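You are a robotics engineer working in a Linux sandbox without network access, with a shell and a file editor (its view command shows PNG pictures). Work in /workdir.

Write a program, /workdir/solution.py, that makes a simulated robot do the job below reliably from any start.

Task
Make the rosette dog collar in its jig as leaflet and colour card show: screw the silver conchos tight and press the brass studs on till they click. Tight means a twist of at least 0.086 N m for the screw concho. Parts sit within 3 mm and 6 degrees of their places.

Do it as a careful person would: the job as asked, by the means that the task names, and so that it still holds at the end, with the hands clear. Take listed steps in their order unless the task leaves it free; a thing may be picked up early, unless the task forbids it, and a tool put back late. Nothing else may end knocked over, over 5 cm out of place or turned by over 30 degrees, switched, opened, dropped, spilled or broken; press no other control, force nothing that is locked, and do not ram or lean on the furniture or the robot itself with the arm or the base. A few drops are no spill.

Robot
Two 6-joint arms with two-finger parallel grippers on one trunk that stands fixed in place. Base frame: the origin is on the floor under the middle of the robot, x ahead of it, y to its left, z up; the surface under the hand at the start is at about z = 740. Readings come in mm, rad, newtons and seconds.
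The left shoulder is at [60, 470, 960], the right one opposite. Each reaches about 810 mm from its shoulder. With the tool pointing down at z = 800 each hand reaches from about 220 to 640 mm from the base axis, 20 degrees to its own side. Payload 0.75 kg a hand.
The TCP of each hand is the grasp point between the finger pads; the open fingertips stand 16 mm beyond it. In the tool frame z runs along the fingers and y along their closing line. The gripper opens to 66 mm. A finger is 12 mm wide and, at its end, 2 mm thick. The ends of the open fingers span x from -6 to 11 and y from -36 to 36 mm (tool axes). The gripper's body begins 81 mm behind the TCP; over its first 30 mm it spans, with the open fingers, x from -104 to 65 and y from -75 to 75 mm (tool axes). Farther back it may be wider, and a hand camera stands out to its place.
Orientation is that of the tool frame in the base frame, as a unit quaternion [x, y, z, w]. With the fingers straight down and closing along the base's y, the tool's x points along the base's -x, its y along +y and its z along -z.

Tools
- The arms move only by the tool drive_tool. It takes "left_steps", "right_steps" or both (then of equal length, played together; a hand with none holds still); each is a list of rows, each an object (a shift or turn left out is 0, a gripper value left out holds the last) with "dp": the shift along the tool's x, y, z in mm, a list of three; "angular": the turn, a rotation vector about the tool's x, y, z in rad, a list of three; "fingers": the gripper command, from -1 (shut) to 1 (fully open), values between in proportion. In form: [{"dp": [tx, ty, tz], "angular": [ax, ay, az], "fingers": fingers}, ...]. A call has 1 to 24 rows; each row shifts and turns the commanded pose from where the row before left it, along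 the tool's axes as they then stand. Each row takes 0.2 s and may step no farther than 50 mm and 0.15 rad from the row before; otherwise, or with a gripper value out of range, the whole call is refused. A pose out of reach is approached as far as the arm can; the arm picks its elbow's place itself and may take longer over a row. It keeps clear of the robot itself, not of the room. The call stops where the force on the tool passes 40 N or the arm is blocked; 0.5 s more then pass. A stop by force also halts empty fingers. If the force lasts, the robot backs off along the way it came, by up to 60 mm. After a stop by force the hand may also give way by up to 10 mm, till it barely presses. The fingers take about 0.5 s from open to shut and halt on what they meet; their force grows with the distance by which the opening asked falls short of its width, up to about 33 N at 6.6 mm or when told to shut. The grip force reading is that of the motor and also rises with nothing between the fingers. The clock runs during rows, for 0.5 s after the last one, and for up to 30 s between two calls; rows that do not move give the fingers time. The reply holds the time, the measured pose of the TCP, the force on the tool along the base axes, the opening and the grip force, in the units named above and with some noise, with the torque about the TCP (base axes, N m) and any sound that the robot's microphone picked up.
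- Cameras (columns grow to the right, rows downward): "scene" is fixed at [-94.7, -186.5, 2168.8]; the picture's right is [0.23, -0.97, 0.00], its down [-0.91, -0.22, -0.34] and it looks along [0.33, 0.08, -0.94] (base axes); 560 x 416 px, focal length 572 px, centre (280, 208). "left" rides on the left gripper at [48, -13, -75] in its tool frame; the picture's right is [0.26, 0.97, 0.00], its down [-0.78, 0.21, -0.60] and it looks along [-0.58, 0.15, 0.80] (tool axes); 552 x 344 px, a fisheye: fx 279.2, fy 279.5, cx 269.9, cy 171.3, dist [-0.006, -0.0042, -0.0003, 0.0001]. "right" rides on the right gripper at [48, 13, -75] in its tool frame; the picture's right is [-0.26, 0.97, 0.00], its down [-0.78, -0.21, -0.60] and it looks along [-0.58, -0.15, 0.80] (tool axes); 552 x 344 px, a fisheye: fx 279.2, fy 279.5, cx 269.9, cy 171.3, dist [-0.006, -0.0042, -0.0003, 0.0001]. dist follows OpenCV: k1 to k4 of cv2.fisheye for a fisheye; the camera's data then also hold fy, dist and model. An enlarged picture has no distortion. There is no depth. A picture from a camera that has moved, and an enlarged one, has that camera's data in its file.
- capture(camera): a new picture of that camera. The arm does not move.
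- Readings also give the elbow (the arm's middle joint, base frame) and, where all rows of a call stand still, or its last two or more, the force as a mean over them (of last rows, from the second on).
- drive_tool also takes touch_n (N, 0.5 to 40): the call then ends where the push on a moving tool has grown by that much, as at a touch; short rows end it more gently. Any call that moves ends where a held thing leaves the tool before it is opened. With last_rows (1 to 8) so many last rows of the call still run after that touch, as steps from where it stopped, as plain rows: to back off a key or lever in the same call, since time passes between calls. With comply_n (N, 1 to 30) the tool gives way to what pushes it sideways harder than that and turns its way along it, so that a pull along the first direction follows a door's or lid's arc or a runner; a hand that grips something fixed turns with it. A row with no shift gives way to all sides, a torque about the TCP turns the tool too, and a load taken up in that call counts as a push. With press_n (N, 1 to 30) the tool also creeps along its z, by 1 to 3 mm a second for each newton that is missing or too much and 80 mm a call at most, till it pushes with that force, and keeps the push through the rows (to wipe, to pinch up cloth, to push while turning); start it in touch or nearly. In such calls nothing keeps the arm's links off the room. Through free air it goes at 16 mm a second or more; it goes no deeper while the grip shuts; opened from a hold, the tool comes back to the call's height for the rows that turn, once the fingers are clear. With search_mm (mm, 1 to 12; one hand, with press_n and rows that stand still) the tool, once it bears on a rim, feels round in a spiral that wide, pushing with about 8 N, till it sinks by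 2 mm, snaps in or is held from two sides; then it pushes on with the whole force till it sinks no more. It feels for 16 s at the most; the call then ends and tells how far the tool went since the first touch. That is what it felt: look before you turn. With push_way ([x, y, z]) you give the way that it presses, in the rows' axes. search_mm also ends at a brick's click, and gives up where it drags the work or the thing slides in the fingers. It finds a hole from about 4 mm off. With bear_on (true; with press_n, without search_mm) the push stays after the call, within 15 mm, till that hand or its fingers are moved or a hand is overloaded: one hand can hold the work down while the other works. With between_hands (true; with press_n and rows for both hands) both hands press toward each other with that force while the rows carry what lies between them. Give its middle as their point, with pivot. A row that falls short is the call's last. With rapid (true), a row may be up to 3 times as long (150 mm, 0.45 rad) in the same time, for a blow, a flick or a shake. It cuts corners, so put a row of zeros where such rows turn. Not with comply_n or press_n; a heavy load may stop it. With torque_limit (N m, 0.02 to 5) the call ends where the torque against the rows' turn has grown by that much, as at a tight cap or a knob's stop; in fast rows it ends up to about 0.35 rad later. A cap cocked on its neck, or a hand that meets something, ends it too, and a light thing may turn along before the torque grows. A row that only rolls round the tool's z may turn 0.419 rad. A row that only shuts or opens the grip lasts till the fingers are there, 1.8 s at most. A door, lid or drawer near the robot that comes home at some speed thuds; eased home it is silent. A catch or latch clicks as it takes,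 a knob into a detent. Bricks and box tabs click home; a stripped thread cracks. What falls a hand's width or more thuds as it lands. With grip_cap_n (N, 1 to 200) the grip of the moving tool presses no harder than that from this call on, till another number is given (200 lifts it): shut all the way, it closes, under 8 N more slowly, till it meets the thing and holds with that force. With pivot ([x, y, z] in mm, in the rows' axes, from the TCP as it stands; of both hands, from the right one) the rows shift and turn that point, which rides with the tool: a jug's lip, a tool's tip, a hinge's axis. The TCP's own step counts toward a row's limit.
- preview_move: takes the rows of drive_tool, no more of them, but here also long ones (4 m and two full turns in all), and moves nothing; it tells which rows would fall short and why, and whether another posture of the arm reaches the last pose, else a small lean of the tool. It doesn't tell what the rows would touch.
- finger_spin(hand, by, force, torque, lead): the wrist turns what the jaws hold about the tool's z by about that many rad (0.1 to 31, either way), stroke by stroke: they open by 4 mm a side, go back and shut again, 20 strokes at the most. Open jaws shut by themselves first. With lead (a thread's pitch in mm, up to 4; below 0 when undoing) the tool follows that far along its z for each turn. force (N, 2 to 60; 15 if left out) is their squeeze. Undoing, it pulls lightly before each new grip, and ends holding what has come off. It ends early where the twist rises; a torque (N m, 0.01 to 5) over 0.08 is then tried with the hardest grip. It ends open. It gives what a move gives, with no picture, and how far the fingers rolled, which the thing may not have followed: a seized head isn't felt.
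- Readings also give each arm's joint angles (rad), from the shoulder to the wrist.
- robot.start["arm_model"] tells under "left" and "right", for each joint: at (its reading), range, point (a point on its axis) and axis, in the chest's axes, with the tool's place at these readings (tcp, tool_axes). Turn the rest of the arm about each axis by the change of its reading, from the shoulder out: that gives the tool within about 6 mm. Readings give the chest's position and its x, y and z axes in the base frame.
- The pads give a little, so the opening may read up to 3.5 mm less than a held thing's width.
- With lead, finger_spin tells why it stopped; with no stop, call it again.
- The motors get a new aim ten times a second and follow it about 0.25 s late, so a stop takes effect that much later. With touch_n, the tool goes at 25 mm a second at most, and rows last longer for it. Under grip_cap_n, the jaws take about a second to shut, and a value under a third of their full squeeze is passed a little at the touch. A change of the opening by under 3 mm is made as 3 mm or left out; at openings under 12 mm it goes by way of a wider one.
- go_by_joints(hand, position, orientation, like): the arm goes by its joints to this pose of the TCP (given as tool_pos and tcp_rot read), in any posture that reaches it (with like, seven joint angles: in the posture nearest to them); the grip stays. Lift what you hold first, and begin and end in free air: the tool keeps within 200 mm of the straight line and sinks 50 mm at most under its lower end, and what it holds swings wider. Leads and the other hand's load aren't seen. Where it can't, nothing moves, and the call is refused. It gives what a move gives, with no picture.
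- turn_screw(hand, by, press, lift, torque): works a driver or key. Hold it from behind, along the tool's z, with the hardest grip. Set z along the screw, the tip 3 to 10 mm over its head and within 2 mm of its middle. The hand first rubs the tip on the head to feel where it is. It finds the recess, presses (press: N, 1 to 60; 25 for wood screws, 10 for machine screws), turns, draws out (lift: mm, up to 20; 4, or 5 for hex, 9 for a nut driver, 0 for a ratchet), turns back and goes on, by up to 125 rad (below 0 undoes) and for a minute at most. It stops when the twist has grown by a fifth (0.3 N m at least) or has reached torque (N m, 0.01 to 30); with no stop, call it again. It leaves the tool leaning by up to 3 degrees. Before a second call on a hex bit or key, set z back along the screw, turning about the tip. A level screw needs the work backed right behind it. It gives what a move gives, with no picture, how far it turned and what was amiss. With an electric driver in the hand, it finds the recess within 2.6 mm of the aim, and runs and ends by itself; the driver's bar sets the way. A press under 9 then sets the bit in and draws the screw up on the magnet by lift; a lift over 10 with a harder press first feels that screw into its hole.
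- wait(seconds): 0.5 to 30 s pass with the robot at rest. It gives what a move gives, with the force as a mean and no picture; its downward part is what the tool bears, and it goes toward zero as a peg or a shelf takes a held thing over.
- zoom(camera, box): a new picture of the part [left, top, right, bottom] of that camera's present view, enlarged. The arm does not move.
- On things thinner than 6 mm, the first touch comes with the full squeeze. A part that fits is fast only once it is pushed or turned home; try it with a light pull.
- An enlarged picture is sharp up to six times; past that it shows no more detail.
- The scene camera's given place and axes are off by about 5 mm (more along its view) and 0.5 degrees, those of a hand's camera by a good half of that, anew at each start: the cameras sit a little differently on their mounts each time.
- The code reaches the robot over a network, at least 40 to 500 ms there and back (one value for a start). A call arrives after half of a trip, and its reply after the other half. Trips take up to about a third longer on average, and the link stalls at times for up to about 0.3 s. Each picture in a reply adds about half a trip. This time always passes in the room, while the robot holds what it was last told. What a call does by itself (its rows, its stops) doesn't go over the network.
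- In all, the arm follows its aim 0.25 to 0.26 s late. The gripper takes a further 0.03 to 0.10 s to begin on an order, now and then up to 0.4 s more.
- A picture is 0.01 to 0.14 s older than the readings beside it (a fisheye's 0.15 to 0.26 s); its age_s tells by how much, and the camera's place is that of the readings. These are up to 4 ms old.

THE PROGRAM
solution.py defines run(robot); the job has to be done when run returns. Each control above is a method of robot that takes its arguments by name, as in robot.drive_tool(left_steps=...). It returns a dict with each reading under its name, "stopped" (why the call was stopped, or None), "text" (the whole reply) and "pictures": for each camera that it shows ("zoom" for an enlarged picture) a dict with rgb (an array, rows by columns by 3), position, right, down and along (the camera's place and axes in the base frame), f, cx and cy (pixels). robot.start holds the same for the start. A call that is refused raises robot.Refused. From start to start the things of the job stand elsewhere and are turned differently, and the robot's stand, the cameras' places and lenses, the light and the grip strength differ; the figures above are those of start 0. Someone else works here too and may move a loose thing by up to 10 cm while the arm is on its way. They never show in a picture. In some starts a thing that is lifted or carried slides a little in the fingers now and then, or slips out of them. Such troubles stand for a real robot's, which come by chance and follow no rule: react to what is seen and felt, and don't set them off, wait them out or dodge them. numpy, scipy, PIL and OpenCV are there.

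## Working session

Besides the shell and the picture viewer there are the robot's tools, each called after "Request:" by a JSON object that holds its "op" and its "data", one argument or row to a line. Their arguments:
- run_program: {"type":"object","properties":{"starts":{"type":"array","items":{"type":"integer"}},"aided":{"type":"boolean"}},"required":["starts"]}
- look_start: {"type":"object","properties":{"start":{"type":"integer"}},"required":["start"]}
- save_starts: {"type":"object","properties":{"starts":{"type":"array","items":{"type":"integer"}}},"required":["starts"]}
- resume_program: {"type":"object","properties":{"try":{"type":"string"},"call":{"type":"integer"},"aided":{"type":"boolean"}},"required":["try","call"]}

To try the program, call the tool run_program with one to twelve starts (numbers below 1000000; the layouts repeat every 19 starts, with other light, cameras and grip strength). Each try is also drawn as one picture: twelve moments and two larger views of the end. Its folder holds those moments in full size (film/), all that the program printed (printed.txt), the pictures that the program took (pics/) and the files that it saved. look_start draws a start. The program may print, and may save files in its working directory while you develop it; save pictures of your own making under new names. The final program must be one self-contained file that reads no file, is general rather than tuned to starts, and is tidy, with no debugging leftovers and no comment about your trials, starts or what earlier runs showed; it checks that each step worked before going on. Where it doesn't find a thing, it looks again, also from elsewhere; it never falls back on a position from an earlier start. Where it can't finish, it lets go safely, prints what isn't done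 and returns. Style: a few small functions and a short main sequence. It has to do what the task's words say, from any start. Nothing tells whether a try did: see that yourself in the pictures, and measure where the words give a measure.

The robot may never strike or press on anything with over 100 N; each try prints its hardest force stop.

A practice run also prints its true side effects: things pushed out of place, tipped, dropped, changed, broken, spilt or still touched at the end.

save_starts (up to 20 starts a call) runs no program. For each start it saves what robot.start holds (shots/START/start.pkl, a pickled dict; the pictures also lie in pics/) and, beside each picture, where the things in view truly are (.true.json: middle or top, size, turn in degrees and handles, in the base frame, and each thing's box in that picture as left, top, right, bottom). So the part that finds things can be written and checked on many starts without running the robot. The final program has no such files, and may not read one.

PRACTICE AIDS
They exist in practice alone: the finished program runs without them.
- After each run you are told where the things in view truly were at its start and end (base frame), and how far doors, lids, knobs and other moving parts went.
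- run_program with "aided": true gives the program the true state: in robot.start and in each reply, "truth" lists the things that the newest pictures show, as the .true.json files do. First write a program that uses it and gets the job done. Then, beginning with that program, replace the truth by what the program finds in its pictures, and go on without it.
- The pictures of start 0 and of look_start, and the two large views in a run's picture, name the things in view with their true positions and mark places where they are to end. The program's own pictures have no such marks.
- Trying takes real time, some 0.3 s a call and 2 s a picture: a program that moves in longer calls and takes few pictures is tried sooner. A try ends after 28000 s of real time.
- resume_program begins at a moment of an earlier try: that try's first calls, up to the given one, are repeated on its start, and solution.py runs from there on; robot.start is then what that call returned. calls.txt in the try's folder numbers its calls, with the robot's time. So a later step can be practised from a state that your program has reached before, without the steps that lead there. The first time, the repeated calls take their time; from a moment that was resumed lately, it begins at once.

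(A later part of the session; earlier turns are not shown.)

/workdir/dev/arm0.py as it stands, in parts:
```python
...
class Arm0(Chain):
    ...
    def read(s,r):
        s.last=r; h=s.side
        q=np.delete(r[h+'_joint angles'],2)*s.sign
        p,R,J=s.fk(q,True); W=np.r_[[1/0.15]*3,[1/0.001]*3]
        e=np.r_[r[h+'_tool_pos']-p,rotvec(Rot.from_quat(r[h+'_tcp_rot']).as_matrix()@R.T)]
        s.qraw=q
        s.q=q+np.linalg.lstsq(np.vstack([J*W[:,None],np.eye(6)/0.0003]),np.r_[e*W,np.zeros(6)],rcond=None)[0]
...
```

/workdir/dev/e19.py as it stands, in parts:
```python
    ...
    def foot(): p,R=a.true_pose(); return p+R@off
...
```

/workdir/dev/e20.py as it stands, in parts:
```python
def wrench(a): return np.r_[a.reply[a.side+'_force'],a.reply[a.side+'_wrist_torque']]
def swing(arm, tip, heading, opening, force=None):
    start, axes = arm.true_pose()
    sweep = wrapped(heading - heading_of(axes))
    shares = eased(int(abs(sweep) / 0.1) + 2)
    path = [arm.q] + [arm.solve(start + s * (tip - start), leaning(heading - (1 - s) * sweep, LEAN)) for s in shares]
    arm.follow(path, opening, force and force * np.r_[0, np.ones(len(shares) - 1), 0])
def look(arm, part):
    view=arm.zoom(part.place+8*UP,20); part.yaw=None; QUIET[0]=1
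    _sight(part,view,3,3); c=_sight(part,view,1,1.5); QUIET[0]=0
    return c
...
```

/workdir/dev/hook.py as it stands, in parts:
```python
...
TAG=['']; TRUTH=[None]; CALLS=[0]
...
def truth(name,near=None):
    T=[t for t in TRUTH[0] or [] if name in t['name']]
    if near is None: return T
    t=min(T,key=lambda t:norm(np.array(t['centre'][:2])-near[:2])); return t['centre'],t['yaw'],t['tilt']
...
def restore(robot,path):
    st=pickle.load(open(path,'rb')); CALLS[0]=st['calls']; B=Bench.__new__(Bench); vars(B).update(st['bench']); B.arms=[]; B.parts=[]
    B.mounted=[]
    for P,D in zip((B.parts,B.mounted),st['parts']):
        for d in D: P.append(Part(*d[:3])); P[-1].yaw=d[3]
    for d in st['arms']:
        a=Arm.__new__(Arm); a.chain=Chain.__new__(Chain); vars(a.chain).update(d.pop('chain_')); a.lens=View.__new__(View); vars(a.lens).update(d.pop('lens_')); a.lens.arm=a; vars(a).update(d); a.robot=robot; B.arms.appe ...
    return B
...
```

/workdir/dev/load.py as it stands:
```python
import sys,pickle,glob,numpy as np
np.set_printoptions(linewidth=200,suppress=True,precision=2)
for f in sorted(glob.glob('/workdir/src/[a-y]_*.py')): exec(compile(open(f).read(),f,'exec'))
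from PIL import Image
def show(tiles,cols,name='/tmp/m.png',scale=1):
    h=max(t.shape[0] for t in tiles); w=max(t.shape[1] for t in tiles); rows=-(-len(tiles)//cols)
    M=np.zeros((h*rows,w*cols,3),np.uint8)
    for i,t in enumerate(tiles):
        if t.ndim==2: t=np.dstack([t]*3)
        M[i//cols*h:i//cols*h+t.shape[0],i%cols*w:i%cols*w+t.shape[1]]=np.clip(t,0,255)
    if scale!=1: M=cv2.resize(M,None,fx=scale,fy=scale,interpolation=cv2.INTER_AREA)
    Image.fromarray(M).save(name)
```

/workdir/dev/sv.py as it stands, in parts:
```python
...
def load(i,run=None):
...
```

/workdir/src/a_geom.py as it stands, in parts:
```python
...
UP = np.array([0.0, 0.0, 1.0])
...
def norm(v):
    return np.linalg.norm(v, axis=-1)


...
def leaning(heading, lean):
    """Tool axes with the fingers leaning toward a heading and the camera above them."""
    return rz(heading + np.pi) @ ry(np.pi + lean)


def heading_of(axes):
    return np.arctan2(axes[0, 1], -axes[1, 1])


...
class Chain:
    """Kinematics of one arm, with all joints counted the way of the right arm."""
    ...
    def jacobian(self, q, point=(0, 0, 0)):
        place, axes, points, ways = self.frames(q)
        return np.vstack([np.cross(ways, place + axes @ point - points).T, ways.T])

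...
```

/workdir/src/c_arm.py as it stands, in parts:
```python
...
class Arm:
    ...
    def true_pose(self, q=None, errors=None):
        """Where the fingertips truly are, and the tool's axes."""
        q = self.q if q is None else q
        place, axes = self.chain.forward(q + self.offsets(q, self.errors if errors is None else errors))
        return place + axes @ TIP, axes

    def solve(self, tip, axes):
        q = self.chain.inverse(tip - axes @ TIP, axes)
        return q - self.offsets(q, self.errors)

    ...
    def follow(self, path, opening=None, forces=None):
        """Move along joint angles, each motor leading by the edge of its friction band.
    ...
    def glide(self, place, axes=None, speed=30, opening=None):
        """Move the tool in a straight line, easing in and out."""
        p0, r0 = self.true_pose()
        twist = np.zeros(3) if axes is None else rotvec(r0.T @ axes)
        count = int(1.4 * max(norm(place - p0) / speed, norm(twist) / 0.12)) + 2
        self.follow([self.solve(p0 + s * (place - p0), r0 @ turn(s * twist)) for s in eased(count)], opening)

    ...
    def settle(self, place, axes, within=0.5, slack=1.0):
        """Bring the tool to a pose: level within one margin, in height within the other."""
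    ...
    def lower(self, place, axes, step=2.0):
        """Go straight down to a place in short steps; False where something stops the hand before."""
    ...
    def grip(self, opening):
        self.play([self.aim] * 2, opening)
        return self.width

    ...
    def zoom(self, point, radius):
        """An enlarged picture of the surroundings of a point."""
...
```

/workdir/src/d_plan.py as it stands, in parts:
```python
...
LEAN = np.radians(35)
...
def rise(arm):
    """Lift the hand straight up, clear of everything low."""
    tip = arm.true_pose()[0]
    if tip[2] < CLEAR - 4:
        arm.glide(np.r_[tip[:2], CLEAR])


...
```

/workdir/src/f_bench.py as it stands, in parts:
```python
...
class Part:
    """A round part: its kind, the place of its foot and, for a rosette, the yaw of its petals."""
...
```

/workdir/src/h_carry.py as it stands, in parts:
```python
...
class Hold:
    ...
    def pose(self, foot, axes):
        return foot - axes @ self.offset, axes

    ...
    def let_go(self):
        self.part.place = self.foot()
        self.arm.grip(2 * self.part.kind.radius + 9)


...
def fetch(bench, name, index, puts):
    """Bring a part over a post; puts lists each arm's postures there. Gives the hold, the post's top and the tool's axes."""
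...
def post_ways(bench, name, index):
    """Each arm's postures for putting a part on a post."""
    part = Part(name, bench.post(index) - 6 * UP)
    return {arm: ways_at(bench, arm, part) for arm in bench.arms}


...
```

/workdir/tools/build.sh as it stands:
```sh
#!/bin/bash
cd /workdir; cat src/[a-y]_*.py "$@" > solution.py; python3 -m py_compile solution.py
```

Request:
{"op": "resume_program", "data": {
  "try": "030_start8",
  "call": 290,
  "aided": true
}}

```text
start 8: the program ran to its end; ended at 978 s after 151 calls; force stops 0; side effects: none; picture: runs/033_start8/film.png
truly, at the start (base frame, mm): face strap middle [518.0, -7.0, 756.0], turned -89.0 degrees; large leather rosette middle [498.0, 324.0, 760.0], turned -86.0 degrees; large leather rosette middle [503.0, 266.0, 760.0], turned -86.0 degrees; large leather rosette middle [494.0, 382.0, 760.0], turned -86.0 degrees; small leather rosette middle [443.0, 262.0, 760.0], turned -86.0 degrees; small leather rosette middle [434.0, 377.0, 760.0], turned -86.0 degrees; small leather rosette middle [438.0, 319.0, 760.0], turned -86.0 degrees; screw concho middle [532.0, -299.0, 745.0], turned -35.0 degrees; screw concho middle [452.0, -113.0, 745.0], turned 28.0 degrees; screw concho middle [412.0, -196.0, 745.0], turned 39.0 degrees; brass stud middle [385.0, -58.0, 746.0], turned 134.0 degrees; brass stud middle [440.0, 92.0, 746.0], turned 132.0 degrees; brass stud middle [670.0, -139.0, 746.0], turned 78.0 degrees; brass stud middle [479.0, -274.0, 746.0], turned 138.0 degrees; brass stud middle [412.0, 137.0, 746.0], turned -52.0 degrees; brass stud middle [468.0, 55.0, 746.0], turned -8.0 degrees
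truly, at the end (base frame, mm): face strap middle [586.0, 21.0, 758.0], turned -90.0 degrees; large leather rosette middle [586.0, 106.0, 762.0], turned -111.0 degrees; large leather rosette middle [586.0, 20.0, 762.0], turned -63.0 degrees; large leather rosette middle [586.0, -64.0, 762.0], turned -152.0 degrees; small leather rosette middle [586.0, 106.0, 767.0], turned -106.0 degrees; small leather rosette middle [434.0, 377.0, 760.0], turned -86.0 degrees; small leather rosette middle [438.0, 319.0, 760.0], turned -86.0 degrees; screw concho middle [532.0, -299.0, 745.0], turned -35.0 degrees; screw concho middle [587.0, 105.0, 774.0], turned 0.0 degrees; screw concho middle [412.0, -196.0, 745.0], turned 39.0 degrees; brass stud middle [385.0, -58.0, 746.0], turned 134.0 degrees; brass stud middle [440.0, 92.0, 746.0], turned 132.0 degrees; brass stud middle [670.0, -139.0, 746.0], turned 78.0 degrees; brass stud middle [479.0, -274.0, 746.0], turned 138.0 degrees; brass stud middle [412.0, 137.0, 746.0], turned -52.0 degrees; brass stud middle [468.0, 55.0, 746.0], turned -8.0 degrees
-11.2 z 770.8 c 0.96 776.0 -145.0 -106.0 -110.0
371 [ 0.2 -0.6  0.8] w 17.8 [ 0.  -0.4  1.3] tz 0.17 d -9.5 z 770.5 c 0.97 776.0 159.0 -106.0 -110.0
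374 [-0.7  0.  -1. ] w 17.7 [ 0.9 -0.2  0.5] tz 0.19 d -11.2 z 770.5 c 0.97 776.0 103.0 -106.0 -111.0
377 [ 0.6 -0.1  0.2] w 17.9 [ 0.2 -0.   0.9] tz 0.17 d -11.0 z 770.2 c 0.97 776.0 48.0 -106.0 -110.0
380 [-0.2  0.7  0.4] w 17.9 [0.9 0.6 1.4] tz 0.15 d -9.5 z 770.2 c 0.97 776.0 -8.0 -106.0 -110.0
383 [-0.1 -0.1 -0.5] w 17.8 [0.2 0.  0.2] tz 0.17 d -11.2 z 770.2 c 0.97 776.0 -63.0 -106.0 -110.0
386 [ 0.6 -0.1  0.4] w 17.8 [ 0.3 -0.4  1.2] tz -0.1 d -11.2 z 769.8 c 0.97 775.0 -120.0 -106.0 -111.0
389 [-0.1  0.5  0.1] w 17.8 [0.3 0.5 0.8] tz 0.19 d -9.5 z 769.7 c 0.97 775.0 -175.0 -106.0 -110.0
392 [ 0.3 -0.2 -1. ] w 18.0 [ 0.3 -0.4  0.4] tz 0.21 d 11.2 z 769.7 c 0.98 775.0 129.0 -106.0 -110.0
395 [-0.3 -0.7  0.6] w 17.8 [-0.1 -0.1  1.6] tz 0.18 d -11.0 z 769.8 c 0.97 775.0 74.0 -106.0 -111.0
398 [-0.4  0.8  0.2] w 17.8 [ 0.9 -0.1  1.2] tz 0.22 d -11.2 z 769.4 c 0.97 775.0 17.0 -106.0 -111.0
401 [ 0.1  0.4 -0.3] w 17.8 [ 0.3 -0.3  1.2] tz 0.21 d 11.2 z 769.7 c 0.97 775.0 -38.0 -106.0 -111.0
404 [0.4 0.  0.6] w 17.9 [0.3 0.5 1.6] tz 0.21 d -9.5 z 769.3 c 0.97 775.0 -94.0 -106.0 -111.0
407 [-0.6 -0.9 -0.2] w 17.9 [0.  0.  0.5] tz 0.22 d 11.2 z 769.1 c 0.97 775.0 -149.0 -106.0 -110.0
410 [-0.1  0.5 -0.7] w 17.8 [0.1 0.1 0.2] tz 0.2 d -11.2 z 769.2 c 0.98 775.0 154.0 -106.0 -111.0
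413 [ 1.1 -0.5  0.4] w 17.8 [ 0.2 -1.2  1. ] tz 0.23 d -9.5 z 769.2 c 0.96 774.0 98.0 -106.0 -110.0
416 [-0.2  0.7  0.2] w 17.9 [0.5 0.7 0.8] tz 0.08 d -11.0 z 768.8 c 0.98 774.0 44.0 -106.0 -110.0
419 [-0.1 -0.3 -0.3] w 17.7 [ 0.7 -0.3  1.2] tz 0.35 d -9.5 z 769.0 c 0.98 774.0 11.0 -106.0 -111.0
422 [-0.9 -0.3  0.3] w 17.8 [1.4 2.7 1.1] tz 0.11 d -7.5 z 768.8 c 0.97 774.0 3.0 -106.0 -111.0
425 [-0.5  1.2 -0.3] w 17.9 [-0.6  2.2  0.5] tz 0.2 d -1.7 z 769.1 c 0.97 774.0 3.0 -106.0 -111.0
428 [ 1.1 -0.7  0.3] w 17.9 [0.3 1.1 0.3] tz 0.27 d 0.0 z 769.0 c 0.98 774.0 2.0 -106.0 -111.0
431 [ 0.1 -0.8  0.2] w 17.6 [0.9 4.4 1.4] tz 0.32 d -0.3 z 769.0 c 0.98 774.0 2.0 -106.0 -111.0
  settle#432 True 1 calls, off [-1.05 -0.    0.52] 0.5 deg
435 [ 0.2  1.6 -0.2] w 17.7 [1.8 5.  0.5] tz 0.25 d 0.0 z 768.7 c 0.97 774.0 1.0 -106.0 -111.0
438 [-0.2  0.6 -0.1] w 17.8 [ 0.7  0.5 -0.1] tz 0.28 d -1.7 z 769.0 c 0.97 774.0 1.0 -106.0 -111.0
441 [-0.2 -0.5 -0.3] w 17.8 [-0.2  2.9  0.4] tz 0.24 d 0.0 z 769.1 c 0.98 774.0 0.0 -106.0 -111.0
CHECKPOINT None 441
```

```bash
cd /workdir
head -24 runs/033_start8/printed.txt | cut -c1-140; cat > dev/t26.py <<'E'
exec(open('/workdir/dev/load.py').read())
np.set_printoptions(precision=3,suppress=True,linewidth=200)
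L=pickle.load(open('/workdir/runs/033_start8/log.pkl','rb'))
st=pickle.load(open('/workdir/shots/8/start.pkl','rb')); C=Chain(st,'left')
P=[l[2] for l in L if l[0]=='play' and l[2]['width']<20]
for d in P[-22:]:
    J=C.jacobian(d['q']); J[:3]/=1000; print(d['call'],J.T@np.r_[d['force'],d['torque']],(d['aim']-d['q'])*1000)
print([l[3]['left_gripper_force'] for l in L if l[0]=='call'][-12:])
E
python3 dev/t26.py
```

```text
drift [ 1.2  -0.05  0.64]
  settle#297 True 2 calls, off [-0.06 -0.25  0.94] 0.3 deg
300 [-1.   2.5 -5.3] w 18.0 [ 0.7 -0.8  4. ] tz 0.17 d -11.2 z 772.5 c 0.94 778.0 -54.0 -113.0 -111.0
  settle#302 True 2 calls, off [-0.36  0.44  0.54] 0.1 deg
305 [ 0.9 -0.1  2.2] w 17.8 [0.8 0.  0.4] tz 0.1 d -11.2 z 772.8 c 0.93 778.0 -110.0 -112.0 -110.0
  settle#307 True 2 calls, off [-0.53 -0.08 -0.86] 0.1 deg
310 [ 0.6  0.3 -2.3] w 17.8 [ 0.  -0.1 -0.2] tz 0.2 d -9.5 z 772.4 c 0.93 778.0 -165.0 -112.0 -110.0
313 [-0.2  0.7 -1. ] w 17.9 [ 0.6  0.9 -0.1] tz 0.2 d -9.5 z 772.6 c 0.92 778.0 140.0 -110.0 -110.0
316 [-0.3 -0.6  0.3] w 18.0 [0.2 0.5 1.5] tz 0.23 d 9.5 z 772.4 c 0.94 778.0 83.0 -110.0 -110.0
319 [ 0.  -0.5  0. ] w 17.9 [ 0.2 -0.9  0.7] tz 0.22 d -11.2 z 772.3 c 0.94 778.0 27.0 -110.0 -110.0
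322 [-0.2 -0.3 -0. ] w 17.8 [ 0.2 -0.2  0.8] tz 0.2 d -9.5 z 772.2 c 0.93 778.0 -28.0 -110.0 -110.0
325 [0.4 0.1 0.4] w 17.9 [ 0.1 -0.9  1.5] tz 0.17 d -11.2 z 772.0 c 0.96 778.0 -85.0 -105.0 -110.0
328 [ 1.1 -0.2 -0.1] w 18.0 [ 0.8 -1.3  0.7] tz 0.19 d -11.0 z 772.0 c 0.97 778.0 -140.0 -106.0 -110.0
  settle#329 True 1 calls, off [-0.5   0.58  0.26] 0.7 deg
332 [-1.7 -0.1 -0.4] w 17.9 [0.1 0.4 1.4] tz 0.21 d 11.2 z 772.1 c 0.97 777.0 164.0 -105.0 -110.0
335 [ 0.1 -0.8 -0. ] w 17.8 [ 0.2 -0.7  0.9] tz 0.14 d -11.2 z 771.9 c 0.96 777.0 108.0 -106.0 -110.0
338 [ 0.8 -0.4  0.1] w 17.9 [-0.4 -0.9  1.1] tz 0.22 d -9.5 z 771.6 c 0.96 777.0 52.0 -105.0 -110.0
341 [0.5 0.5 0.8] w 18.0 [ 0.7 -0.1  1.8] tz -0.11 d -11.2 z 771.9 c 0.97 777.0 -4.0 -105.0 -110.0
344 [-0.8 -0.7 -0.2] w 17.9 [ 0.3 -0.2  1.2] tz 0.22 d 11.2 z 771.4 c 0.97 777.0 -60.0 -106.0 -110.0
347 [ 0.2  1.1 -0.3] w 17.8 [0.1 0.9 0.8] tz 0.18 d -11.2 z 771.5 c 0.97 777.0 -116.0 -106.0 -110.0
350 [ 0.8 -0.8  0.4] w 17.8 [-0.2 -1.2  1.4] tz 0.2 d 11.2 z 771.3 c 0.97 777.0 -172.0 -106.0 -110.0
353 [-0.6  0.1 -0.4] w 17.9 [ 0.4 -0.1  0.8] tz -0.09 d -11.2 z 770.9 c 0.96 777.0 132.0 -106.0 -110.0
356 [ 0.   1.  -0.2] w 17.9 [-0.   0.2  0.9] tz 0.17 d -9.5 z 771.2 c 0.97 777.0 76.0 -106.0 -110.0
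359 [-0.   0.2  0.5] w 17.7 [ 0.7 -0.3  1.5] tz 0.19 d -11.0 z 771.1 c 0.97 776.0 21.0 -106.0 -110.0
375 [-2.923  2.922  4.44   0.05   4.326 -0.011] [ 3.81  -4.461 12.579 -0.795 -4.114  7.092]
378 [-2.828  2.787  4.619  0.13   4.739  0.013] [ 1.467 -6.311 18.311  3.537 -8.193  7.651]
381 [-3.427  2.668  4.535  0.187  4.543 -0.008] [ 4.22   6.497 -9.099  1.148  8.647  3.106]
384 [-0.718 -0.786 -0.286 -0.167  0.251  0.015] [ 2.163 -8.826 19.863  1.62  -8.415  5.562]
387 [-3.466  2.169  4.367 -0.205  4.715 -0.064] [ 2.187  4.904 -3.832  2.974  4.846  0.949]
390 [-3.67   3.706  5.115  0.129  4.695 -0.054] [ 0.783 -0.962  0.616  2.689  3.371  3.358]
393 [-2.937  3.229  4.651  0.274  4.26   0.018] [  2.917   8.611 -16.16    5.147  14.661   0.799]
396 [-2.663  2.782  4.855  0.198  4.981 -0.097] [ 0.047 -1.801  5.273  4.148 -1.972  5.123]
399 [-2.73   3.186  4.999  0.257  4.959 -0.091] [ 1.714 -3.156  8.152 -0.961 -2.18  10.994]
402 [-3.569  1.589  3.362 -0.373  3.674 -0.082] [  2.233   9.143 -13.97   -0.444  11.119   2.997]
405 [-2.744  3.543  5.02   0.211  4.558 -0.052] [  4.576   8.256 -12.975   2.175  13.338   5.456]
408 [-3.639  3.644  4.898  0.086  4.442 -0.021] [ 1.825  2.841 -7.898  3.832  9.474  0.808]
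411 [-3.332  2.715  4.267 -0.065  4.241 -0.021] [ 3.37  -8.927 18.328  5.598 -2.177  3.244]
414 [-0.369 -0.155  0.472 -0.002  0.747 -0.055] [ 0.634  4.145 -5.906  2.61   7.567  2.963]
417 [-2.56   2.649  4.458  0.14   4.367 -0.169] [ 1.76   1.824 -0.859 -1.329  3.201 15.752]
420 [-0.043  0.695  2.171  0.466  2.519 -0.075] [-2.332  4.37  -5.28  -1.747 -0.585  2.97 ]
423 [-2.773  3.151  5.015  0.271  4.934 -0.037] [ -0.288  12.732 -25.173   5.16   13.474  -0.211]
426 [-2.841  3.124  4.813  0.245  4.583 -0.1  ] [ 0.416  2.084 -3.868  1.193  4.566  6.313]
429 [-1.545  2.719  4.885  0.426  4.814 -0.173] [ -4.666  10.483 -17.75    4.23    7.083   6.504]
433 [-1.844  3.161  5.311  0.491  5.196 -0.102] [ -6.218   8.26  -19.134   3.333   6.795   4.097]
436 [-2.795  3.279  5.176  0.18   5.132 -0.157] [-0.151 -0.49   0.301  4.777 -0.409 11.582]
439 [-2.959  2.965  4.733  0.078  4.655 -0.084] [ -1.046  11.191 -22.94    6.722  13.341  -2.102]
[0.1, 33.2, 0.0, 32.9, 0.1, 0.1, 33.3, 0.0, 33.0, 0.1, 33.3, 0.2]
```

```bash
cd /workdir; cat > dev/e21.py <<'E'
exec(open('/workdir/dev/e20.py').read().split('def main')[0])
def main(robot):
    B=restore(robot,'/workdir/runs/033_start8/state441.pkl'); TAG[0]='concho'
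    S=pickle.load(open('/workdir/runs/030_start8/hold.pkl','rb')); a=B.arms[0]; top=S['top']
    first,last=np.radians([-40,-75]); C=Part('concho',top-4*UP); look(a,C); z=a.true_pose()[0][2]
    for shut,lim in [(30,0.03),(30,0.06),(0,0.06),(0,0.09),(0,0.12),(0,0.15),(0,0.18),(0,0.22),(0,0.28)]:
        tip=np.r_[C.place[:2],z]; a.settle(tip,leaning(first,LEAN),1.0,1.0); a.grip(shut); t0=wrench(a)
        play=a.play; a.play=lambda aims,opening=None: play(aims,opening,torque_limit=lim)
        start,axes=a.true_pose(); h0=heading_of(axes)
        try: a.follow([a.solve(start+s*np.array([.8,0,.4]),leaning(h0+s*(last-h0),LEAN)) for s in np.linspace(0,1,21)[1:]],None,np.full(20,4. if shut==0 else 0)); r='no stop'
        except Trouble as e: r=str(e)[:150]
        del a.play
        print(shut,lim,'turned %.1f'%np.degrees(heading_of(a.true_pose()[1])-h0),r,wrench(a)-t0,a.true_pose()[0]-tip)
        if r=='no stop': a.follow([a.q],None,[0])
        else:
            p,R=a.true_pose(); a.follow([a.q+0.001],None,[0])
        a.grip(30); swing(a,tip,first,30); look(a,C); print('   ',a.true_pose()[0]-tip,truth('concho',top))
E
tools/build.sh dev/hook.py dev/e21.py
```

```text
(no output)
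```

Request:
{"op": "resume_program", "data": {
  "try": "033_start8",
  "call": 441,
  "aided": true
}}

```text
start 8: the program ran to its end; ended at 1100 s after 72 calls; force stops 0; side effects: none; picture: runs/034_start8/film.png
truly, at the start (base frame, mm): face strap middle [518.0, -7.0, 756.0], turned -89.0 degrees; large leather rosette middle [498.0, 324.0, 760.0], turned -86.0 degrees; large leather rosette middle [503.0, 266.0, 760.0], turned -86.0 degrees; large leather rosette middle [494.0, 382.0, 760.0], turned -86.0 degrees; small leather rosette middle [443.0, 262.0, 760.0], turned -86.0 degrees; small leather rosette middle [434.0, 377.0, 760.0], turned -86.0 degrees; small leather rosette middle [438.0, 319.0, 760.0], turned -86.0 degrees; screw concho middle [532.0, -299.0, 745.0], turned -35.0 degrees; screw concho middle [452.0, -113.0, 745.0], turned 28.0 degrees; screw concho middle [412.0, -196.0, 745.0], turned 39.0 degrees; brass stud middle [385.0, -58.0, 746.0], turned 134.0 degrees; brass stud middle [440.0, 92.0, 746.0], turned 132.0 degrees; brass stud middle [670.0, -139.0, 746.0], turned 78.0 degrees; brass stud middle [479.0, -274.0, 746.0], turned 138.0 degrees; brass stud middle [412.0, 137.0, 746.0], turned -52.0 degrees; brass stud middle [468.0, 55.0, 746.0], turned -8.0 degrees
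truly, at the end (base frame, mm): face strap middle [586.0, 20.0, 758.0], turned -90.0 degrees; large leather rosette middle [586.0, 105.0, 762.0], turned -111.0 degrees; large leather rosette middle [587.0, 20.0, 762.0], turned -63.0 degrees; large leather rosette middle [587.0, -65.0, 762.0], turned -152.0 degrees; small leather rosette middle [586.0, 105.0, 767.0], turned -107.0 degrees; small leather rosette middle [434.0, 377.0, 760.0], turned -86.0 degrees; small leather rosette middle [438.0, 319.0, 760.0], turned -86.0 degrees; screw concho middle [532.0, -299.0, 745.0], turned -35.0 degrees; screw concho middle [587.0, 105.0, 774.0], turned -4.0 degrees; screw concho middle [412.0, -196.0, 745.0], turned 39.0 degrees; brass stud middle [385.0, -58.0, 746.0], turned 134.0 degrees; brass stud middle [440.0, 92.0, 746.0], turned 132.0 degrees; brass stud middle [670.0, -139.0, 746.0], turned 78.0 degrees; brass stud middle [479.0, -274.0, 746.0], turned 138.0 degrees; brass stud middle [412.0, 137.0, 746.0], turned -52.0 degrees; brass stud middle [468.0, 55.0, 746.0], turned -8.0 degrees
 -1.99] ([587.0, 105.0, 774.0], 0.0, 0)
  settle#451 True 2 calls, off [ 0.16 -0.11  0.04] 0.4 deg
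30 0.06 turned -35.0 no stop [-31.5   18.1    9.2   -0.29  -0.38   0.27] [ 0.94 -1.03  5.98]
    [0.   1.27 0.73] ([587.0, 105.0, 774.0], 0.0, 0)
  settle#463 True 6 calls, off [ 0.58  0.77 -0.46] 0.2 deg
  # 465 stopped in row 3 (left hand): the torque grew by the amount asked; the commanded pose is now the mea []
0 0.06 turned -3.3 stopped in row 3 (left hand): the torque grew by the amount asked; the commanded pose is now the measured one [-5.3   3.4   1.6  -0.24  0.06 -0.1 ] [-0.37  0.12 -0.14]
    [ 2.06 -0.25  5.37] ([587.0, 106.0, 774.0], 0.0, 0)
  settle#471 True 2 calls, off [0.1  0.   0.96] 0.1 deg
  # 473 stopped in row 3 (left hand): the torque grew by the amount asked; the commanded pose is now the mea []
0 0.09 turned -0.8 stopped in row 3 (left hand): the torque grew by the amount asked; the commanded pose is now the measured one [ 1.8  -2.1  -2.3  -0.04  0.1  -0.13] [-0.57  0.25 -0.14]
    [ 1.09 -0.02  0.25] ([587.0, 105.0, 774.0], 0.0, 0)
  settle#477 True 0 calls, off [0.53 0.32 0.25] 0.5 deg
  # 479 stopped in row 3 (left hand): the torque grew by the amount asked; the commanded pose is now the mea []
0 0.12 turned -1.4 stopped in row 3 (left hand): the torque grew by the amount asked; the commanded pose is now the measured one [ 6.3  -3.4   0.7  -0.06  0.13 -0.11] [ 0.13 -0.28  1.33]
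    [-0.06 -0.31  0.78] ([587.0, 105.0, 774.0], 0.0, 0)
  settle#483 True 0 calls, off [-0.08 -0.43  0.78] 0.1 deg
  # 485 stopped in row 13 (left hand): the torque grew by the amount asked; the commanded pose is now the me []
0 0.15 turned -19.6 stopped in row 13 (left hand): the torque grew by the amount asked; the commanded pose is now the measured one [-1.5   1.7  -0.8  -0.12 -0.27  0.05] [-1.31  1.33  0.78]
    [1.67 0.04 5.52] ([587.0, 105.0, 774.0], 0.0, 0)
  settle#491 True 2 calls, off [-0.91  0.06 -0.31] 0.5 deg
0 0.18 turned -34.9 no stop [-5.8   0.9   2.    0.02 -0.05  0.2 ] [ 0.76  0.16 -0.61]
    [ 1.62  0.35 -2.31] ([587.0, 105.0, 774.0], -1.0, 0)
  settle#499 True 2 calls, off [ 0.39 -0.29  0.12] 0.6 deg
0 0.22 turned -34.3 no stop [-31.9   16.8    6.1   -0.29  -0.31   0.29] [0.1  0.6  0.52]
    [1.15 0.03 1.39] ([587.0, 105.0, 774.0], -3.0, 0)
  settle#507 True 2 calls, off [-0.7   0.11  0.47] 0.2 deg
0 0.28 turned -34.5 no stop [-1.2  -1.1   0.2  -0.02 -0.27  0.26] [-0.53  0.66 -0.34]
    [-0.42  0.73 -3.  ] ([587.0, 105.0, 774.0], -4.0, 0)
```

```bash
cd /workdir
head -5 runs/034_start8/printed.txt | cut -c1-150; cat > dev/t27.py <<'E'
exec(open('/workdir/dev/load.py').read())
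np.set_printoptions(precision=2,suppress=True,linewidth=200)
for r in sorted(glob.glob('/workdir/runs/02[2-8]_*')):
    L=pickle.load(open(r+'/log.pkl','rb'))
    print(r[-11:],max(max(l[3]['left_gripper_force'],l[3]['right_gripper_force']) for l in L if l[0]=='call'),end='; ')
for r in ('028_start28','028_start29','028_start21'):
    print('\n',r); L=pickle.load(open(f'/workdir/runs/{r}/log.pkl','rb'))
    P=[l for l in L if l[0]=='play' and l[2]['tag']=='strap']
    for l in P[-(5 if r[-2:]=='28' else 30):]:
        d=l[2]; print(d['call'],l[1][0],d['tip'].round(1),'q',d['q'],'lead',((d['aim']-d['q'])*1000).round(0),d['force'])
E
python3 dev/t27.py; grep -v '^  [ls]' runs/028_start28/printed.txt | head -5;  grep -v '^  [ls]' runs/028_start29/printed.txt | head -8 | cut -c1-330
```

```text
  settle#443 True 1 calls, off [-0.32 -0.04 -0.57] 0.8 deg
30 0.03 turned -35.8 no stop [-28.    16.3   10.3   -0.04  -0.02   0.13] [-2.33 -0.82  1.87]
    [-1.22  0.14 -1.99] ([587.0, 105.0, 774.0], 0.0, 0)
  settle#451 True 2 calls, off [ 0.16 -0.11  0.04] 0.4 deg
30 0.06 turned -35.0 no stop [-31.5   18.1    9.2   -0.29  -0.38   0.27] [ 0.94 -1.03  5.98]
022_start11 33.6; 023_start11 33.5; 023_start13 24.5; /023_start4 26.3; /023_start8 33.6; 024_start11 33.8; 025_start11 33.7; 026_start11 33.7; 027_start11 33.2; /027_start8 33.7; 028_start19 33.7; 028_start21 33.9; 028_start22 25.5; 028_start24 31.7; 028_start25 33.5; 028_start26 33.9; 028_start28 33.2; 028_start29 33.6; 
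 028_start28
65 l [489.1  35.3 765.6] q [-0.6   0.9   1.25 -0.9   0.71 -1.59] lead [  2.   8.   3.  -5. -14.  13.] [-10.1, 6.8, 5.7]
67 l [489.4  35.8 750.3] q [-0.6   0.93  1.25 -0.93  0.69 -1.54] lead [  3.   7.   3.  -0. -14.   3.] [-8.9, 6.1, 5.6]
68 l [490.8  37.1 749.5] q [-0.59  0.94  1.24 -0.92  0.69 -1.55] lead [ 3.  4.  9. -7. -9. 10.] [-12.2, 7.7, 4.2]
69 l [491.4  37.2 749.4] q [-0.59  0.94  1.24 -0.92  0.69 -1.55] lead [ 2.  3. 10. -5. -9.  9.] [-5.7, 3.7, 4.9]
70 l [491.6  38.6 777. ] q [-0.59  0.88  1.26 -0.88  0.72 -1.61] lead [  0. -42.   9.   3.  -0.   2.] [8.5, -6.0, -8.7]

 028_start29
64 r [503.  -76.8 766.4] q [0.52 0.89 1.25 0.81 0.84 1.72] lead [ -4.   9.   1.   6.  -9. -11.] [-12.7, -7.0, 3.4]
66 r [504.3 -77.1 754. ] q [0.51 0.91 1.25 0.84 0.82 1.68] lead [-4.  9.  2. -0. -9. -9.] [-12.5, -6.9, 4.6]
67 r [504.6 -78.2 752.5] q [0.51 0.91 1.25 0.83 0.82 1.69] lead [-0.  8.  2. -5. -6. -4.] [-12.2, -6.9, 4.9]
68 r [504.6 -77.3 752.9] q [0.51 0.91 1.25 0.84 0.82 1.68] lead [-0.  7.  3. -6.  0. -1.] [-2.4, -0.9, 3.1]
69 r [503.8 -78.1 752.5] q [0.51 0.91 1.25 0.83 0.82 1.68] lead [-3.  7.  3. -7.  1.  3.] [-3.5, -1.1, 3.1]
70 r [503.  -78.9 752.2] q [0.51 0.92 1.24 0.83 0.83 1.68] lead [-2.  6.  5. -6. -8. -0.] [-10.6, -5.8, 2.9]
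71 r [501.8 -80.6 777. ] q [0.51 0.87 1.24 0.79 0.88 1.75] lead [ -1. -42.  17.  -2.  -4.  -4.] [11.1, 7.5, -6.9]
73 r [592.9 -67.2 796.6] q [0.45 1.23 0.45 0.64 1.24 1.96] lead [ -3.  -2.  36.  -5. -11.  -8.] [2.6, 1.4, 2.2]
75 r [584.5 -71.9 773. ] q [0.45 1.23 0.53 0.65 1.2  1.93] lead [ -3.  21. -22.  -5.  14.   5.] [-9.3, -4.4, 2.8]
77 r [585.5 -70.2 771.9] q [0.45 1.23 0.52 0.66 1.2  1.93] lead [ -3.  13. -16.  -5.   4.   1.] [-21.4, -9.3, 3.9]
78 r [589.2 -69.3 775.7] q [0.45 1.24 0.49 0.65 1.21 1.94] lead [  0. -34.  16.  -5. -10. -10.] [3.4, 0.9, -3.0]
79 r [589.  -70.  778.2] q [0.45 1.24 0.47 0.65 1.22 1.94] lead [  2. -36.  33.  -4. -15.  -9.] [0.1, -0.9, -2.8]
80 r [585.5 -71.9 771.7] q [0.45 1.23 0.53 0.65 1.2  1.93] lead [  3.  25. -20. -12.  11.   9.] [17.2, 5.5, 8.6]
81 r [590.1 -67.6 778.1] q [0.45 1.25 0.47 0.65 1.21 1.95] lead [  2. -36.  33.   0. -19. -16.] [-11.8, -6.3, -1.3]
82 r [588.  -69.9 777.9] q [0.46 1.25 0.46 0.62 1.24 1.96] lead [  2. -38.  48.  -1. -25. -14.] [-6.9, -3.6, -1.1]
83 r [584.2 -70.6 771.7] q [0.45 1.22 0.54 0.65 1.19 1.93] lead [ -0.  37. -38. -17.  16.  16.] [-3.4, -2.3, 8.0]
84 r [591.5 -67.5 781.5] q [0.45 1.24 0.48 0.64 1.21 1.95] lead [ -1. -25.  31.  -3. -18. -14.] [-11.1, -5.8, -0.5]
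85 r [584.3 -71.6 771.7] q [0.45 1.22 0.54 0.66 1.19 1.92] lead [ -0.  43. -38. -18.  22.  16.] [1.2, 0.5, 8.0]
86 r [592.9 -67.1 785.9] q [0.45 1.24 0.47 0.65 1.21 1.95] lead [  3. -17.  39.  -1. -21. -12.] [0.7, -0.1, 1.1]
87 r [586.1 -70.7 771.8] q [0.45 1.23 0.52 0.65 1.2  1.93] lead [  2.  43. -12. -12.  16.   0.] [-9.2, -4.5, 3.8]
88 r [587.1 -68.4 774. ] q [0.45 1.23 0.52 0.67 1.19 1.93] lead [ -4.  44. -13.  -5.  15.  -3.] [1.0, 0.6, 3.6]
89 r [586.4 -71.1 772. ] q [0.45 1.23 0.52 0.66 1.2  1.93] lead [ -2.  -1. -11. -11.  15.  -4.] [6.5, 3.2, -5.8]
90 r [589.  -71.1 773.9] q [0.45 1.24 0.51 0.65 1.2  1.93] lead [ 2. -7. -1. -7.  5. -3.] [5.3, 2.1, -4.6]
91 r [587.4 -69.3 774.7] q [0.45 1.23 0.51 0.65 1.2  1.93] lead [  1.  53. -44. -13.  31.  14.] [2.8, 0.1, 1.6]
92 r [585.7 -69.9 772.6] q [0.45 1.23 0.51 0.65 1.2  1.94] lead [ -3.  69. -78. -19.  47.  17.] [-13.4, -5.4, 2.1]
93 r [585.9 -70.  772.5] q [0.45 1.23 0.51 0.65 1.2  1.94] lead [  -3.   89. -112.  -24.   60.   18.] [-12.9, -5.8, 1.3]
94 r [586.1 -70.6 772.2] q [0.45 1.23 0.51 0.65 1.2  1.94] lead [  -4.  108. -146.  -27.   72.   19.] [-12.1, -6.1, 2.5]
95 r [587.1 -70.6 772.4] q [0.45 1.23 0.52 0.65 1.19 1.92] lead [  -4.  131. -185.  -29.   92.   41.] [2.6, 1.3, 3.0]
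96 r [586.8 -70.6 771.8] q [0.45 1.23 0.52 0.65 1.19 1.92] lead [  -4.  130. -185.  -29.   91.   41.] [-2.7, -0.9, 2.1]
97 r [583.5 -72.8 769.7] q [0.45 1.23 0.52 0.65 1.21 1.94] lead [  -3.   70. -116.  -22.   64.   25.] [2.7, 1.3, -2.1]

 028_start21
68 l [507.2  99.3 750. ] q [-0.51  0.86  1.36 -0.83  0.75 -1.61] lead [ 4.  5.  1.  1. -3. -4.] [0.7, -1.3, 2.3]
69 l [508.2 100.7 750.2] q [-0.5   0.86  1.36 -0.83  0.75 -1.62] lead [ 3.  5.  3.  1. -5. -0.] [-5.8, 3.1, 4.5]
70 l [508.9 100.7 750. ] q [-0.5   0.86  1.36 -0.83  0.75 -1.61] lead [ 3.  4.  3.  4. -2. -8.] [-1.2, 0.5, 3.6]
71 l [508.4 102.4 779.2] q [-0.5   0.8   1.36 -0.78  0.79 -1.68] lead [  1. -34.   7.  -2.  -1.   0.] [8.1, -5.9, -8.0]
73 l [589.7  86.4 784.7] q [-0.45  1.13  0.69 -0.63  1.1  -1.86] lead [  3.  12. -20.   6.  12.  -6.] [-21.3, 9.7, 2.3]
75 l [591.2  85.9 778.5] q [-0.45  1.15  0.67 -0.65  1.1  -1.85] lead [ 4.  9. -4. -3.  0.  3.] [3.1, -1.2, 3.3]
77 l [588.9  87.7 773.4] q [-0.45  1.15  0.68 -0.65  1.1  -1.84] lead [  2.  14. -15.   5.  11.  -5.] [-1.3, -0.1, 2.2]
78 l [588.1  88.2 769.6] q [-0.45  1.16  0.67 -0.65  1.11 -1.85] lead [-2.  6. -8.  2. -3. -3.] [-17.8, 9.2, 3.5]
79 l [589.3  84.8 772.2] q [-0.45  1.16  0.67 -0.67  1.1  -1.84] lead [ 5.  2. -0. -4.  0.  5.] [0.6, 0.4, 1.9]
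80 l [588.7  87.6 771. ] q [-0.45  1.16  0.67 -0.66  1.11 -1.84] lead [  5. -28.  -0.   1.   2.   1.] [-4.5, 2.2, -2.7]
81 l [590.4  87.2 774.2] q [-0.45  1.16  0.65 -0.65  1.12 -1.85] lead [  1. -32.  12.  -0. -10.   4.] [-9.4, 3.5, -1.4]
82 l [589.3  88.1 772.1] q [-0.45  1.16  0.66 -0.65  1.12 -1.85] lead [ -2. -31.   6.   5.  -1.  -2.] [20.7, -9.5, -4.2]
83 l [588.5  88.  771.3] q [-0.45  1.16  0.66 -0.65  1.11 -1.85] lead [ -1. -31.   3.  -5.  -1.  -1.] [7.8, -3.0, -4.4]
84 l [588.7  85.7 770.4] q [-0.45  1.16  0.67 -0.66  1.1  -1.84] lead [  4. -31.  -6.  -1.   6.  -1.] [21.8, -10.3, -4.7]
85 l [588.4  86.6 771.5] q [-0.45  1.16  0.68 -0.66  1.1  -1.84] lead [  4. -33. -11.   9.  16.  -6.] [20.8, -11.5, -7.3]
86 l [586.8  88.4 772.8] q [-0.45  1.16  0.67 -0.66  1.12 -1.84] lead [  4. -32.  -9.  -0.   0.   2.] [-3.4, 1.1, -4.5]
87 l [592.4  87.5 777.2] q [-0.45  1.16  0.66 -0.66  1.11 -1.84] lead [ -1. -31.   5.  -1.  -9.   5.] [-0.7, 1.1, -2.5]
88 l [589.   88.9 771.2] q [-0.45  1.16  0.67 -0.65  1.11 -1.84] lead [-4.  7. -0.  0. -2. -0.] [-13.8, 6.8, 2.4]
89 l [589.7  86.1 771.7] q [-0.45  1.17  0.66 -0.67  1.11 -1.84] lead [-3.  3.  3.  1. -4.  1.] [-3.3, 2.0, 2.0]
90 l [591.3  86.2 779.5] q [-0.45  1.17  0.63 -0.65  1.13 -1.85] lead [ -4. -36.  32.   0. -18.   7.] [-10.2, 4.8, -0.9]
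91 l [588.   88.1 767.8] q [-0.45  1.16  0.68 -0.65  1.1  -1.85] lead [ -4. -53.  37.  -2. -20.  11.] [24.2, -10.2, -6.5]
92 l [588.   87.1 766.1] q [-0.45  1.16  0.7  -0.65  1.08 -1.84] lead [ -1.  -6.  23. -11. -14.  16.] [5.2, -2.1, 2.0]
93 l [588.   85.9 766.7] q [-0.45  1.16  0.7  -0.67  1.08 -1.83] lead [-0.  4. -1. -2. -3.  8.] [-14.3, 7.4, 4.0]
94 l [589.1  85.9 764.8] q [-0.45  1.17  0.68 -0.66  1.09 -1.83] lead [-0.  1.  3. 10. -3. -4.] [-20.7, 9.8, 3.5]
95 l [588.7  88.  760.2] q [-0.45  1.18  0.67 -0.65  1.09 -1.84] lead [  0.  -7.  24.   1. -17.   6.] [-14.4, 7.0, 4.1]
96 l [589.7  87.7 758.7] q [-0.45  1.18  0.68 -0.65  1.08 -1.83] lead [ -0.  -7.  26.  -7. -18.  13.] [-3.5, 1.1, 3.1]
97 l [590.1  87.5 758.2] q [-0.45  1.18  0.68 -0.65  1.08 -1.83] lead [ -0.  -4.  27. -12. -18.  14.] [4.9, -1.2, 2.9]
98 l [589.1  86.1 755.6] q [-0.45  1.18  0.69 -0.67  1.06 -1.81] lead [-0. -0. 14.  1. -5.  1.] [8.9, -2.9, 3.7]
99 l [588.8  86.5 754.9] q [-0.45  1.18  0.69 -0.67  1.06 -1.82] lead [-1. -2. 15.  0. -7.  4.] [-16.7, 8.6, 3.0]
100 l [589.6  88.  777.8] q [-0.45  1.14  0.69 -0.65  1.1  -1.86] lead [ -4. -41.  12.   4.  -1.   2.] [10.7, -4.7, -5.8]
jig [576.16  21.02] [54] 15
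  # 72 stopped in row 7 (left hand): the force on the tool passed its limit at 40 N (the readings are from  []
Traceback (most recent call last):
jig [582.69 -27.94] [54] 15
  # 87  ['right hand out of reach, approached as far as the arm can: row 1 (row 1: joint 2 at its end (1 is at the shoulder); short by 20.0 mm and 0.035 rad)']
  # 93  ['right hand out of reach, approached as far as the arm can: row 1 (row 1: joint 2 at its end (1 is at the shoulder); short by 4.0 mm and 0.017 rad)']
Traceback (most recent call last):
```

```bash
cd /workdir
cat > dev/e22.py <<'E'
exec(open('/workdir/dev/e20.py').read().split('def main')[0])
def main(robot):
    B=restore(robot,'/workdir/runs/027_start8/state249.pkl'); TAG[0]='stud'
    hold,top,axes=fetch(B,'stud',1,post_ways(B,'stud',1)); a=hold.arm
    a.lower(*hold.pose(top-9*UP,axes),1.5); a.zoom(top,24); print('foot',hold.foot()-top,truth('stud',top))
    hold.let_go(); a.zoom(top,24); print(truth('stud',top))
    dome=hold.part.place+12*UP
    a.glide(dome+5*UP,axes); a.grip(5); a.settle(dome+2*UP,axes); a.zoom(top,24); a.lower(dome-5*UP,axes,1.5); print(a.true_pose()[0]-dome,a.width,truth('stud',top))
    for F in (6,9,11,13,15,17,20):
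        a.follow([a.q]*2,None,[F,F]); print(F,a.true_pose()[0]-dome,wrench(a)[:3],a.width)
        if 'snap' in a.reply['text']: break
    a.zoom(top,24); a.follow([a.q],None,[0]); rise(a); a.zoom(top,24); print(truth('stud',top))
    TAG[0]='concho'
    hold,top,axes=fetch(B,'concho',2,post_ways(B,'concho',2)); a=hold.arm; h=heading_of(axes)
    for d in (4,3,2.3,1.6):
        aim=top+axes[:,1]*d
        a.settle(*hold.pose(aim+2.5*UP,axes)); a.lower(*hold.pose(aim-9*UP,axes),1.5); a.zoom(top,24); print(d,'foot',hold.foot()-top,norm((hold.foot()-top)[:2]),truth('concho',top),truth('large',top))
        p=a.true_pose()[0]; swing(a,p,h+0.25,0,3); a.zoom(top,24); y0=truth('concho',top); swing(a,p,h,0,3); a.zoom(top,24); print('   ',y0,truth('concho',top),hold.foot()-top)
        a.glide(*hold.pose(aim+4*UP,axes)); a.zoom(top,24); print('   lifted',truth('concho',top),truth('large',top))
        if truth('large',top)[0][2]>763.5: break
E
tools/build.sh dev/hook.py dev/e22.py
```

```text
(no output)
```

Request:
{"op": "resume_program", "data": {
  "try": "027_start8",
  "call": 249,
  "aided": true
}}

```text
start 8: the program ran to its end; ended at 651 s after 119 calls; force stops 0; side effects: collar concho is still touched; picture: runs/035_start8/film.png
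truly, at the start (base frame, mm): face strap middle [518.0, -7.0, 756.0], turned -89.0 degrees; large leather rosette middle [498.0, 324.0, 760.0], turned -86.0 degrees; large leather rosette middle [503.0, 266.0, 760.0], turned -86.0 degrees; large leather rosette middle [494.0, 382.0, 760.0], turned -86.0 degrees; small leather rosette middle [443.0, 262.0, 760.0], turned -86.0 degrees; small leather rosette middle [434.0, 377.0, 760.0], turned -86.0 degrees; small leather rosette middle [438.0, 319.0, 760.0], turned -86.0 degrees; screw concho middle [532.0, -299.0, 745.0], turned -35.0 degrees; screw concho middle [452.0, -113.0, 745.0], turned 28.0 degrees; screw concho middle [412.0, -196.0, 745.0], turned 39.0 degrees; brass stud middle [385.0, -58.0, 746.0], turned 134.0 degrees; brass stud middle [440.0, 92.0, 746.0], turned 132.0 degrees; brass stud middle [670.0, -139.0, 746.0], turned 78.0 degrees; brass stud middle [479.0, -274.0, 746.0], turned 138.0 degrees; brass stud middle [412.0, 137.0, 746.0], turned -52.0 degrees; brass stud middle [468.0, 55.0, 746.0], turned -8.0 degrees
truly, at the end (base frame, mm): face strap middle [586.0, 19.0, 761.0], turned -90.0 degrees; large leather rosette middle [585.0, 104.0, 767.0], turned -121.0 degrees; large leather rosette middle [585.0, 19.0, 766.0], turned -60.0 degrees; large leather rosette middle [586.0, -66.0, 764.0], turned -151.0 degrees; small leather rosette middle [585.0, 104.0, 771.0], turned -120.0 degrees; small leather rosette middle [434.0, 377.0, 760.0], turned -86.0 degrees; small leather rosette middle [438.0, 319.0, 760.0], turned -86.0 degrees; screw concho middle [532.0, -299.0, 745.0], turned -35.0 degrees; screw concho middle [585.0, 104.0, 783.0], turned 23.0 degrees; screw concho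 middle [412.0, -196.0, 745.0], turned 39.0 degrees; brass stud middle [385.0, -58.0, 746.0], turned 134.0 degrees; brass stud middle [440.0, 92.0, 746.0], turned 132.0 degrees; brass stud middle [670.0, -139.0, 746.0], turned 78.0 degrees; brass stud middle [479.0, -274.0, 746.0], turned 138.0 degrees; brass stud middle [412.0, 137.0, 746.0], turned -52.0 degrees; brass stud middle [585.0, 144.0, 771.0], turned 25.0 degrees
  sight#254 stud fish [471.33  52.37 739.85] d [ 0.25  0.14 -0.15] yaw 0.0 c 0.94
  post#257 [590.05 141.67 764.4 ] d [ 0.4 -2.8  0. ] c 0.94
  sight#260 stud fish [470.91  52.18 739.89] d [ 0.83 -0.19 -0.11] yaw 0.0 c 0.93
  sight#263 stud zoom [470.85  52.44 739.79] d [-0.06  0.26 -0.1 ] yaw 0.0 c 0.98
  settle#267 True 3 calls, off [ 0.16 -0.02 -0.2 ] 0.2 deg
  lower#270 True 3 calls, off [-0.47  0.22 -0.87] 0.4 deg
  sight#276 stud zoom [590.72 141.57 789.08] d [-0.17  0.22  0.15] yaw 21.3 c 0.53
  settle#281 True 4 calls, off [ 0.07 -0.03 -0.24] 0.6 deg
  lower#290 False 9 calls, off [ 1.06 -0.64  4.8 ] 0.4 deg
foot [ 1.07 -0.64 -4.2 ] ([588.0, 144.0, 767.0], 13.0, 1)
([587.0, 145.0, 767.0], 23.0, 0)
  settle#298 True 3 calls, off [-0.3   0.06  0.15] 1.1 deg
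  lower#305 False 6 calls, off [0.98 0.21 6.34] 0.3 deg
[0.98 0.21 1.34] 6.0 ([587.0, 144.0, 767.0], 24.0, 0)
  # 306  ['heard: snap']
6 [ 0.67  0.36 -0.39] [12.  -3.2 13.6] 6.0
([587.0, 145.0, 766.0], 25.0, 0)
  sight#313 concho fish [ 453.74 -115.89  740.14] d [0.16 0.63 0.14] yaw 3.7 c 0.59
  post#316 [588.95 101.27 773.4 ] d [-0.7 -3.2  0. ] c 0.81
  sight#319 concho fish [ 453.71 -115.78  740.11] d [-0.03  0.11  0.11] yaw 7.5 c 0.58
  sight#322 concho zoom [ 453.11 -115.7   741.45] d [-0.6   0.08  1.34] yaw 5.8 c 0.79
  settle#324 True 1 calls, off [0.09 0.51 0.16] 0.7 deg
  lower#325 True 1 calls, off [-1.26  0.01 -1.51] 0.3 deg
  sight#330 concho zoom [588.99 100.   792.63] d [-0.41  0.14  0.15] yaw 10.6 c 0.64
  settle#332 True 1 calls, off [0.24 0.   0.02] 0.3 deg
  settle#342 True 10 calls, off [ 0.07 -0.37  0.83] 0.7 deg
  lower#349 False 7 calls, off [ 1.08 -0.32  9.07] 0.3 deg
4 foot [-2.57 -1.95  0.07] 3.220226900986939 ([584.0, 102.0, 779.0], 33.0, 1) ([586.0, 104.0, 762.0], -121.0, 0)
    ([585.0, 102.0, 779.0], 47.0, 0) ([584.0, 103.0, 780.0], 33.0, 0) [-3.17 -1.7   0.17]
   lifted ([582.0, 103.0, 780.0], 33.0, 0) ([586.0, 104.0, 762.0], -121.0, 0)
  settle#358 True 2 calls, off [0.17 0.22 0.19] 1.1 deg
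  lower#361 False 3 calls, off [ 0.48 -0.69 11.32] 0.2 deg
3 foot [-2.26 -1.91  2.32] 2.9541463405635584 ([585.0, 102.0, 782.0], 33.0, 0) ([586.0, 104.0, 762.0], -121.0, 0)
    ([586.0, 105.0, 779.0], 37.0, 1) ([585.0, 104.0, 783.0], 23.0, 1) [-1.38  0.46  3.96]
   lifted ([585.0, 104.0, 783.0], 23.0, 1) ([585.0, 104.0, 767.0], -121.0, 1)
```

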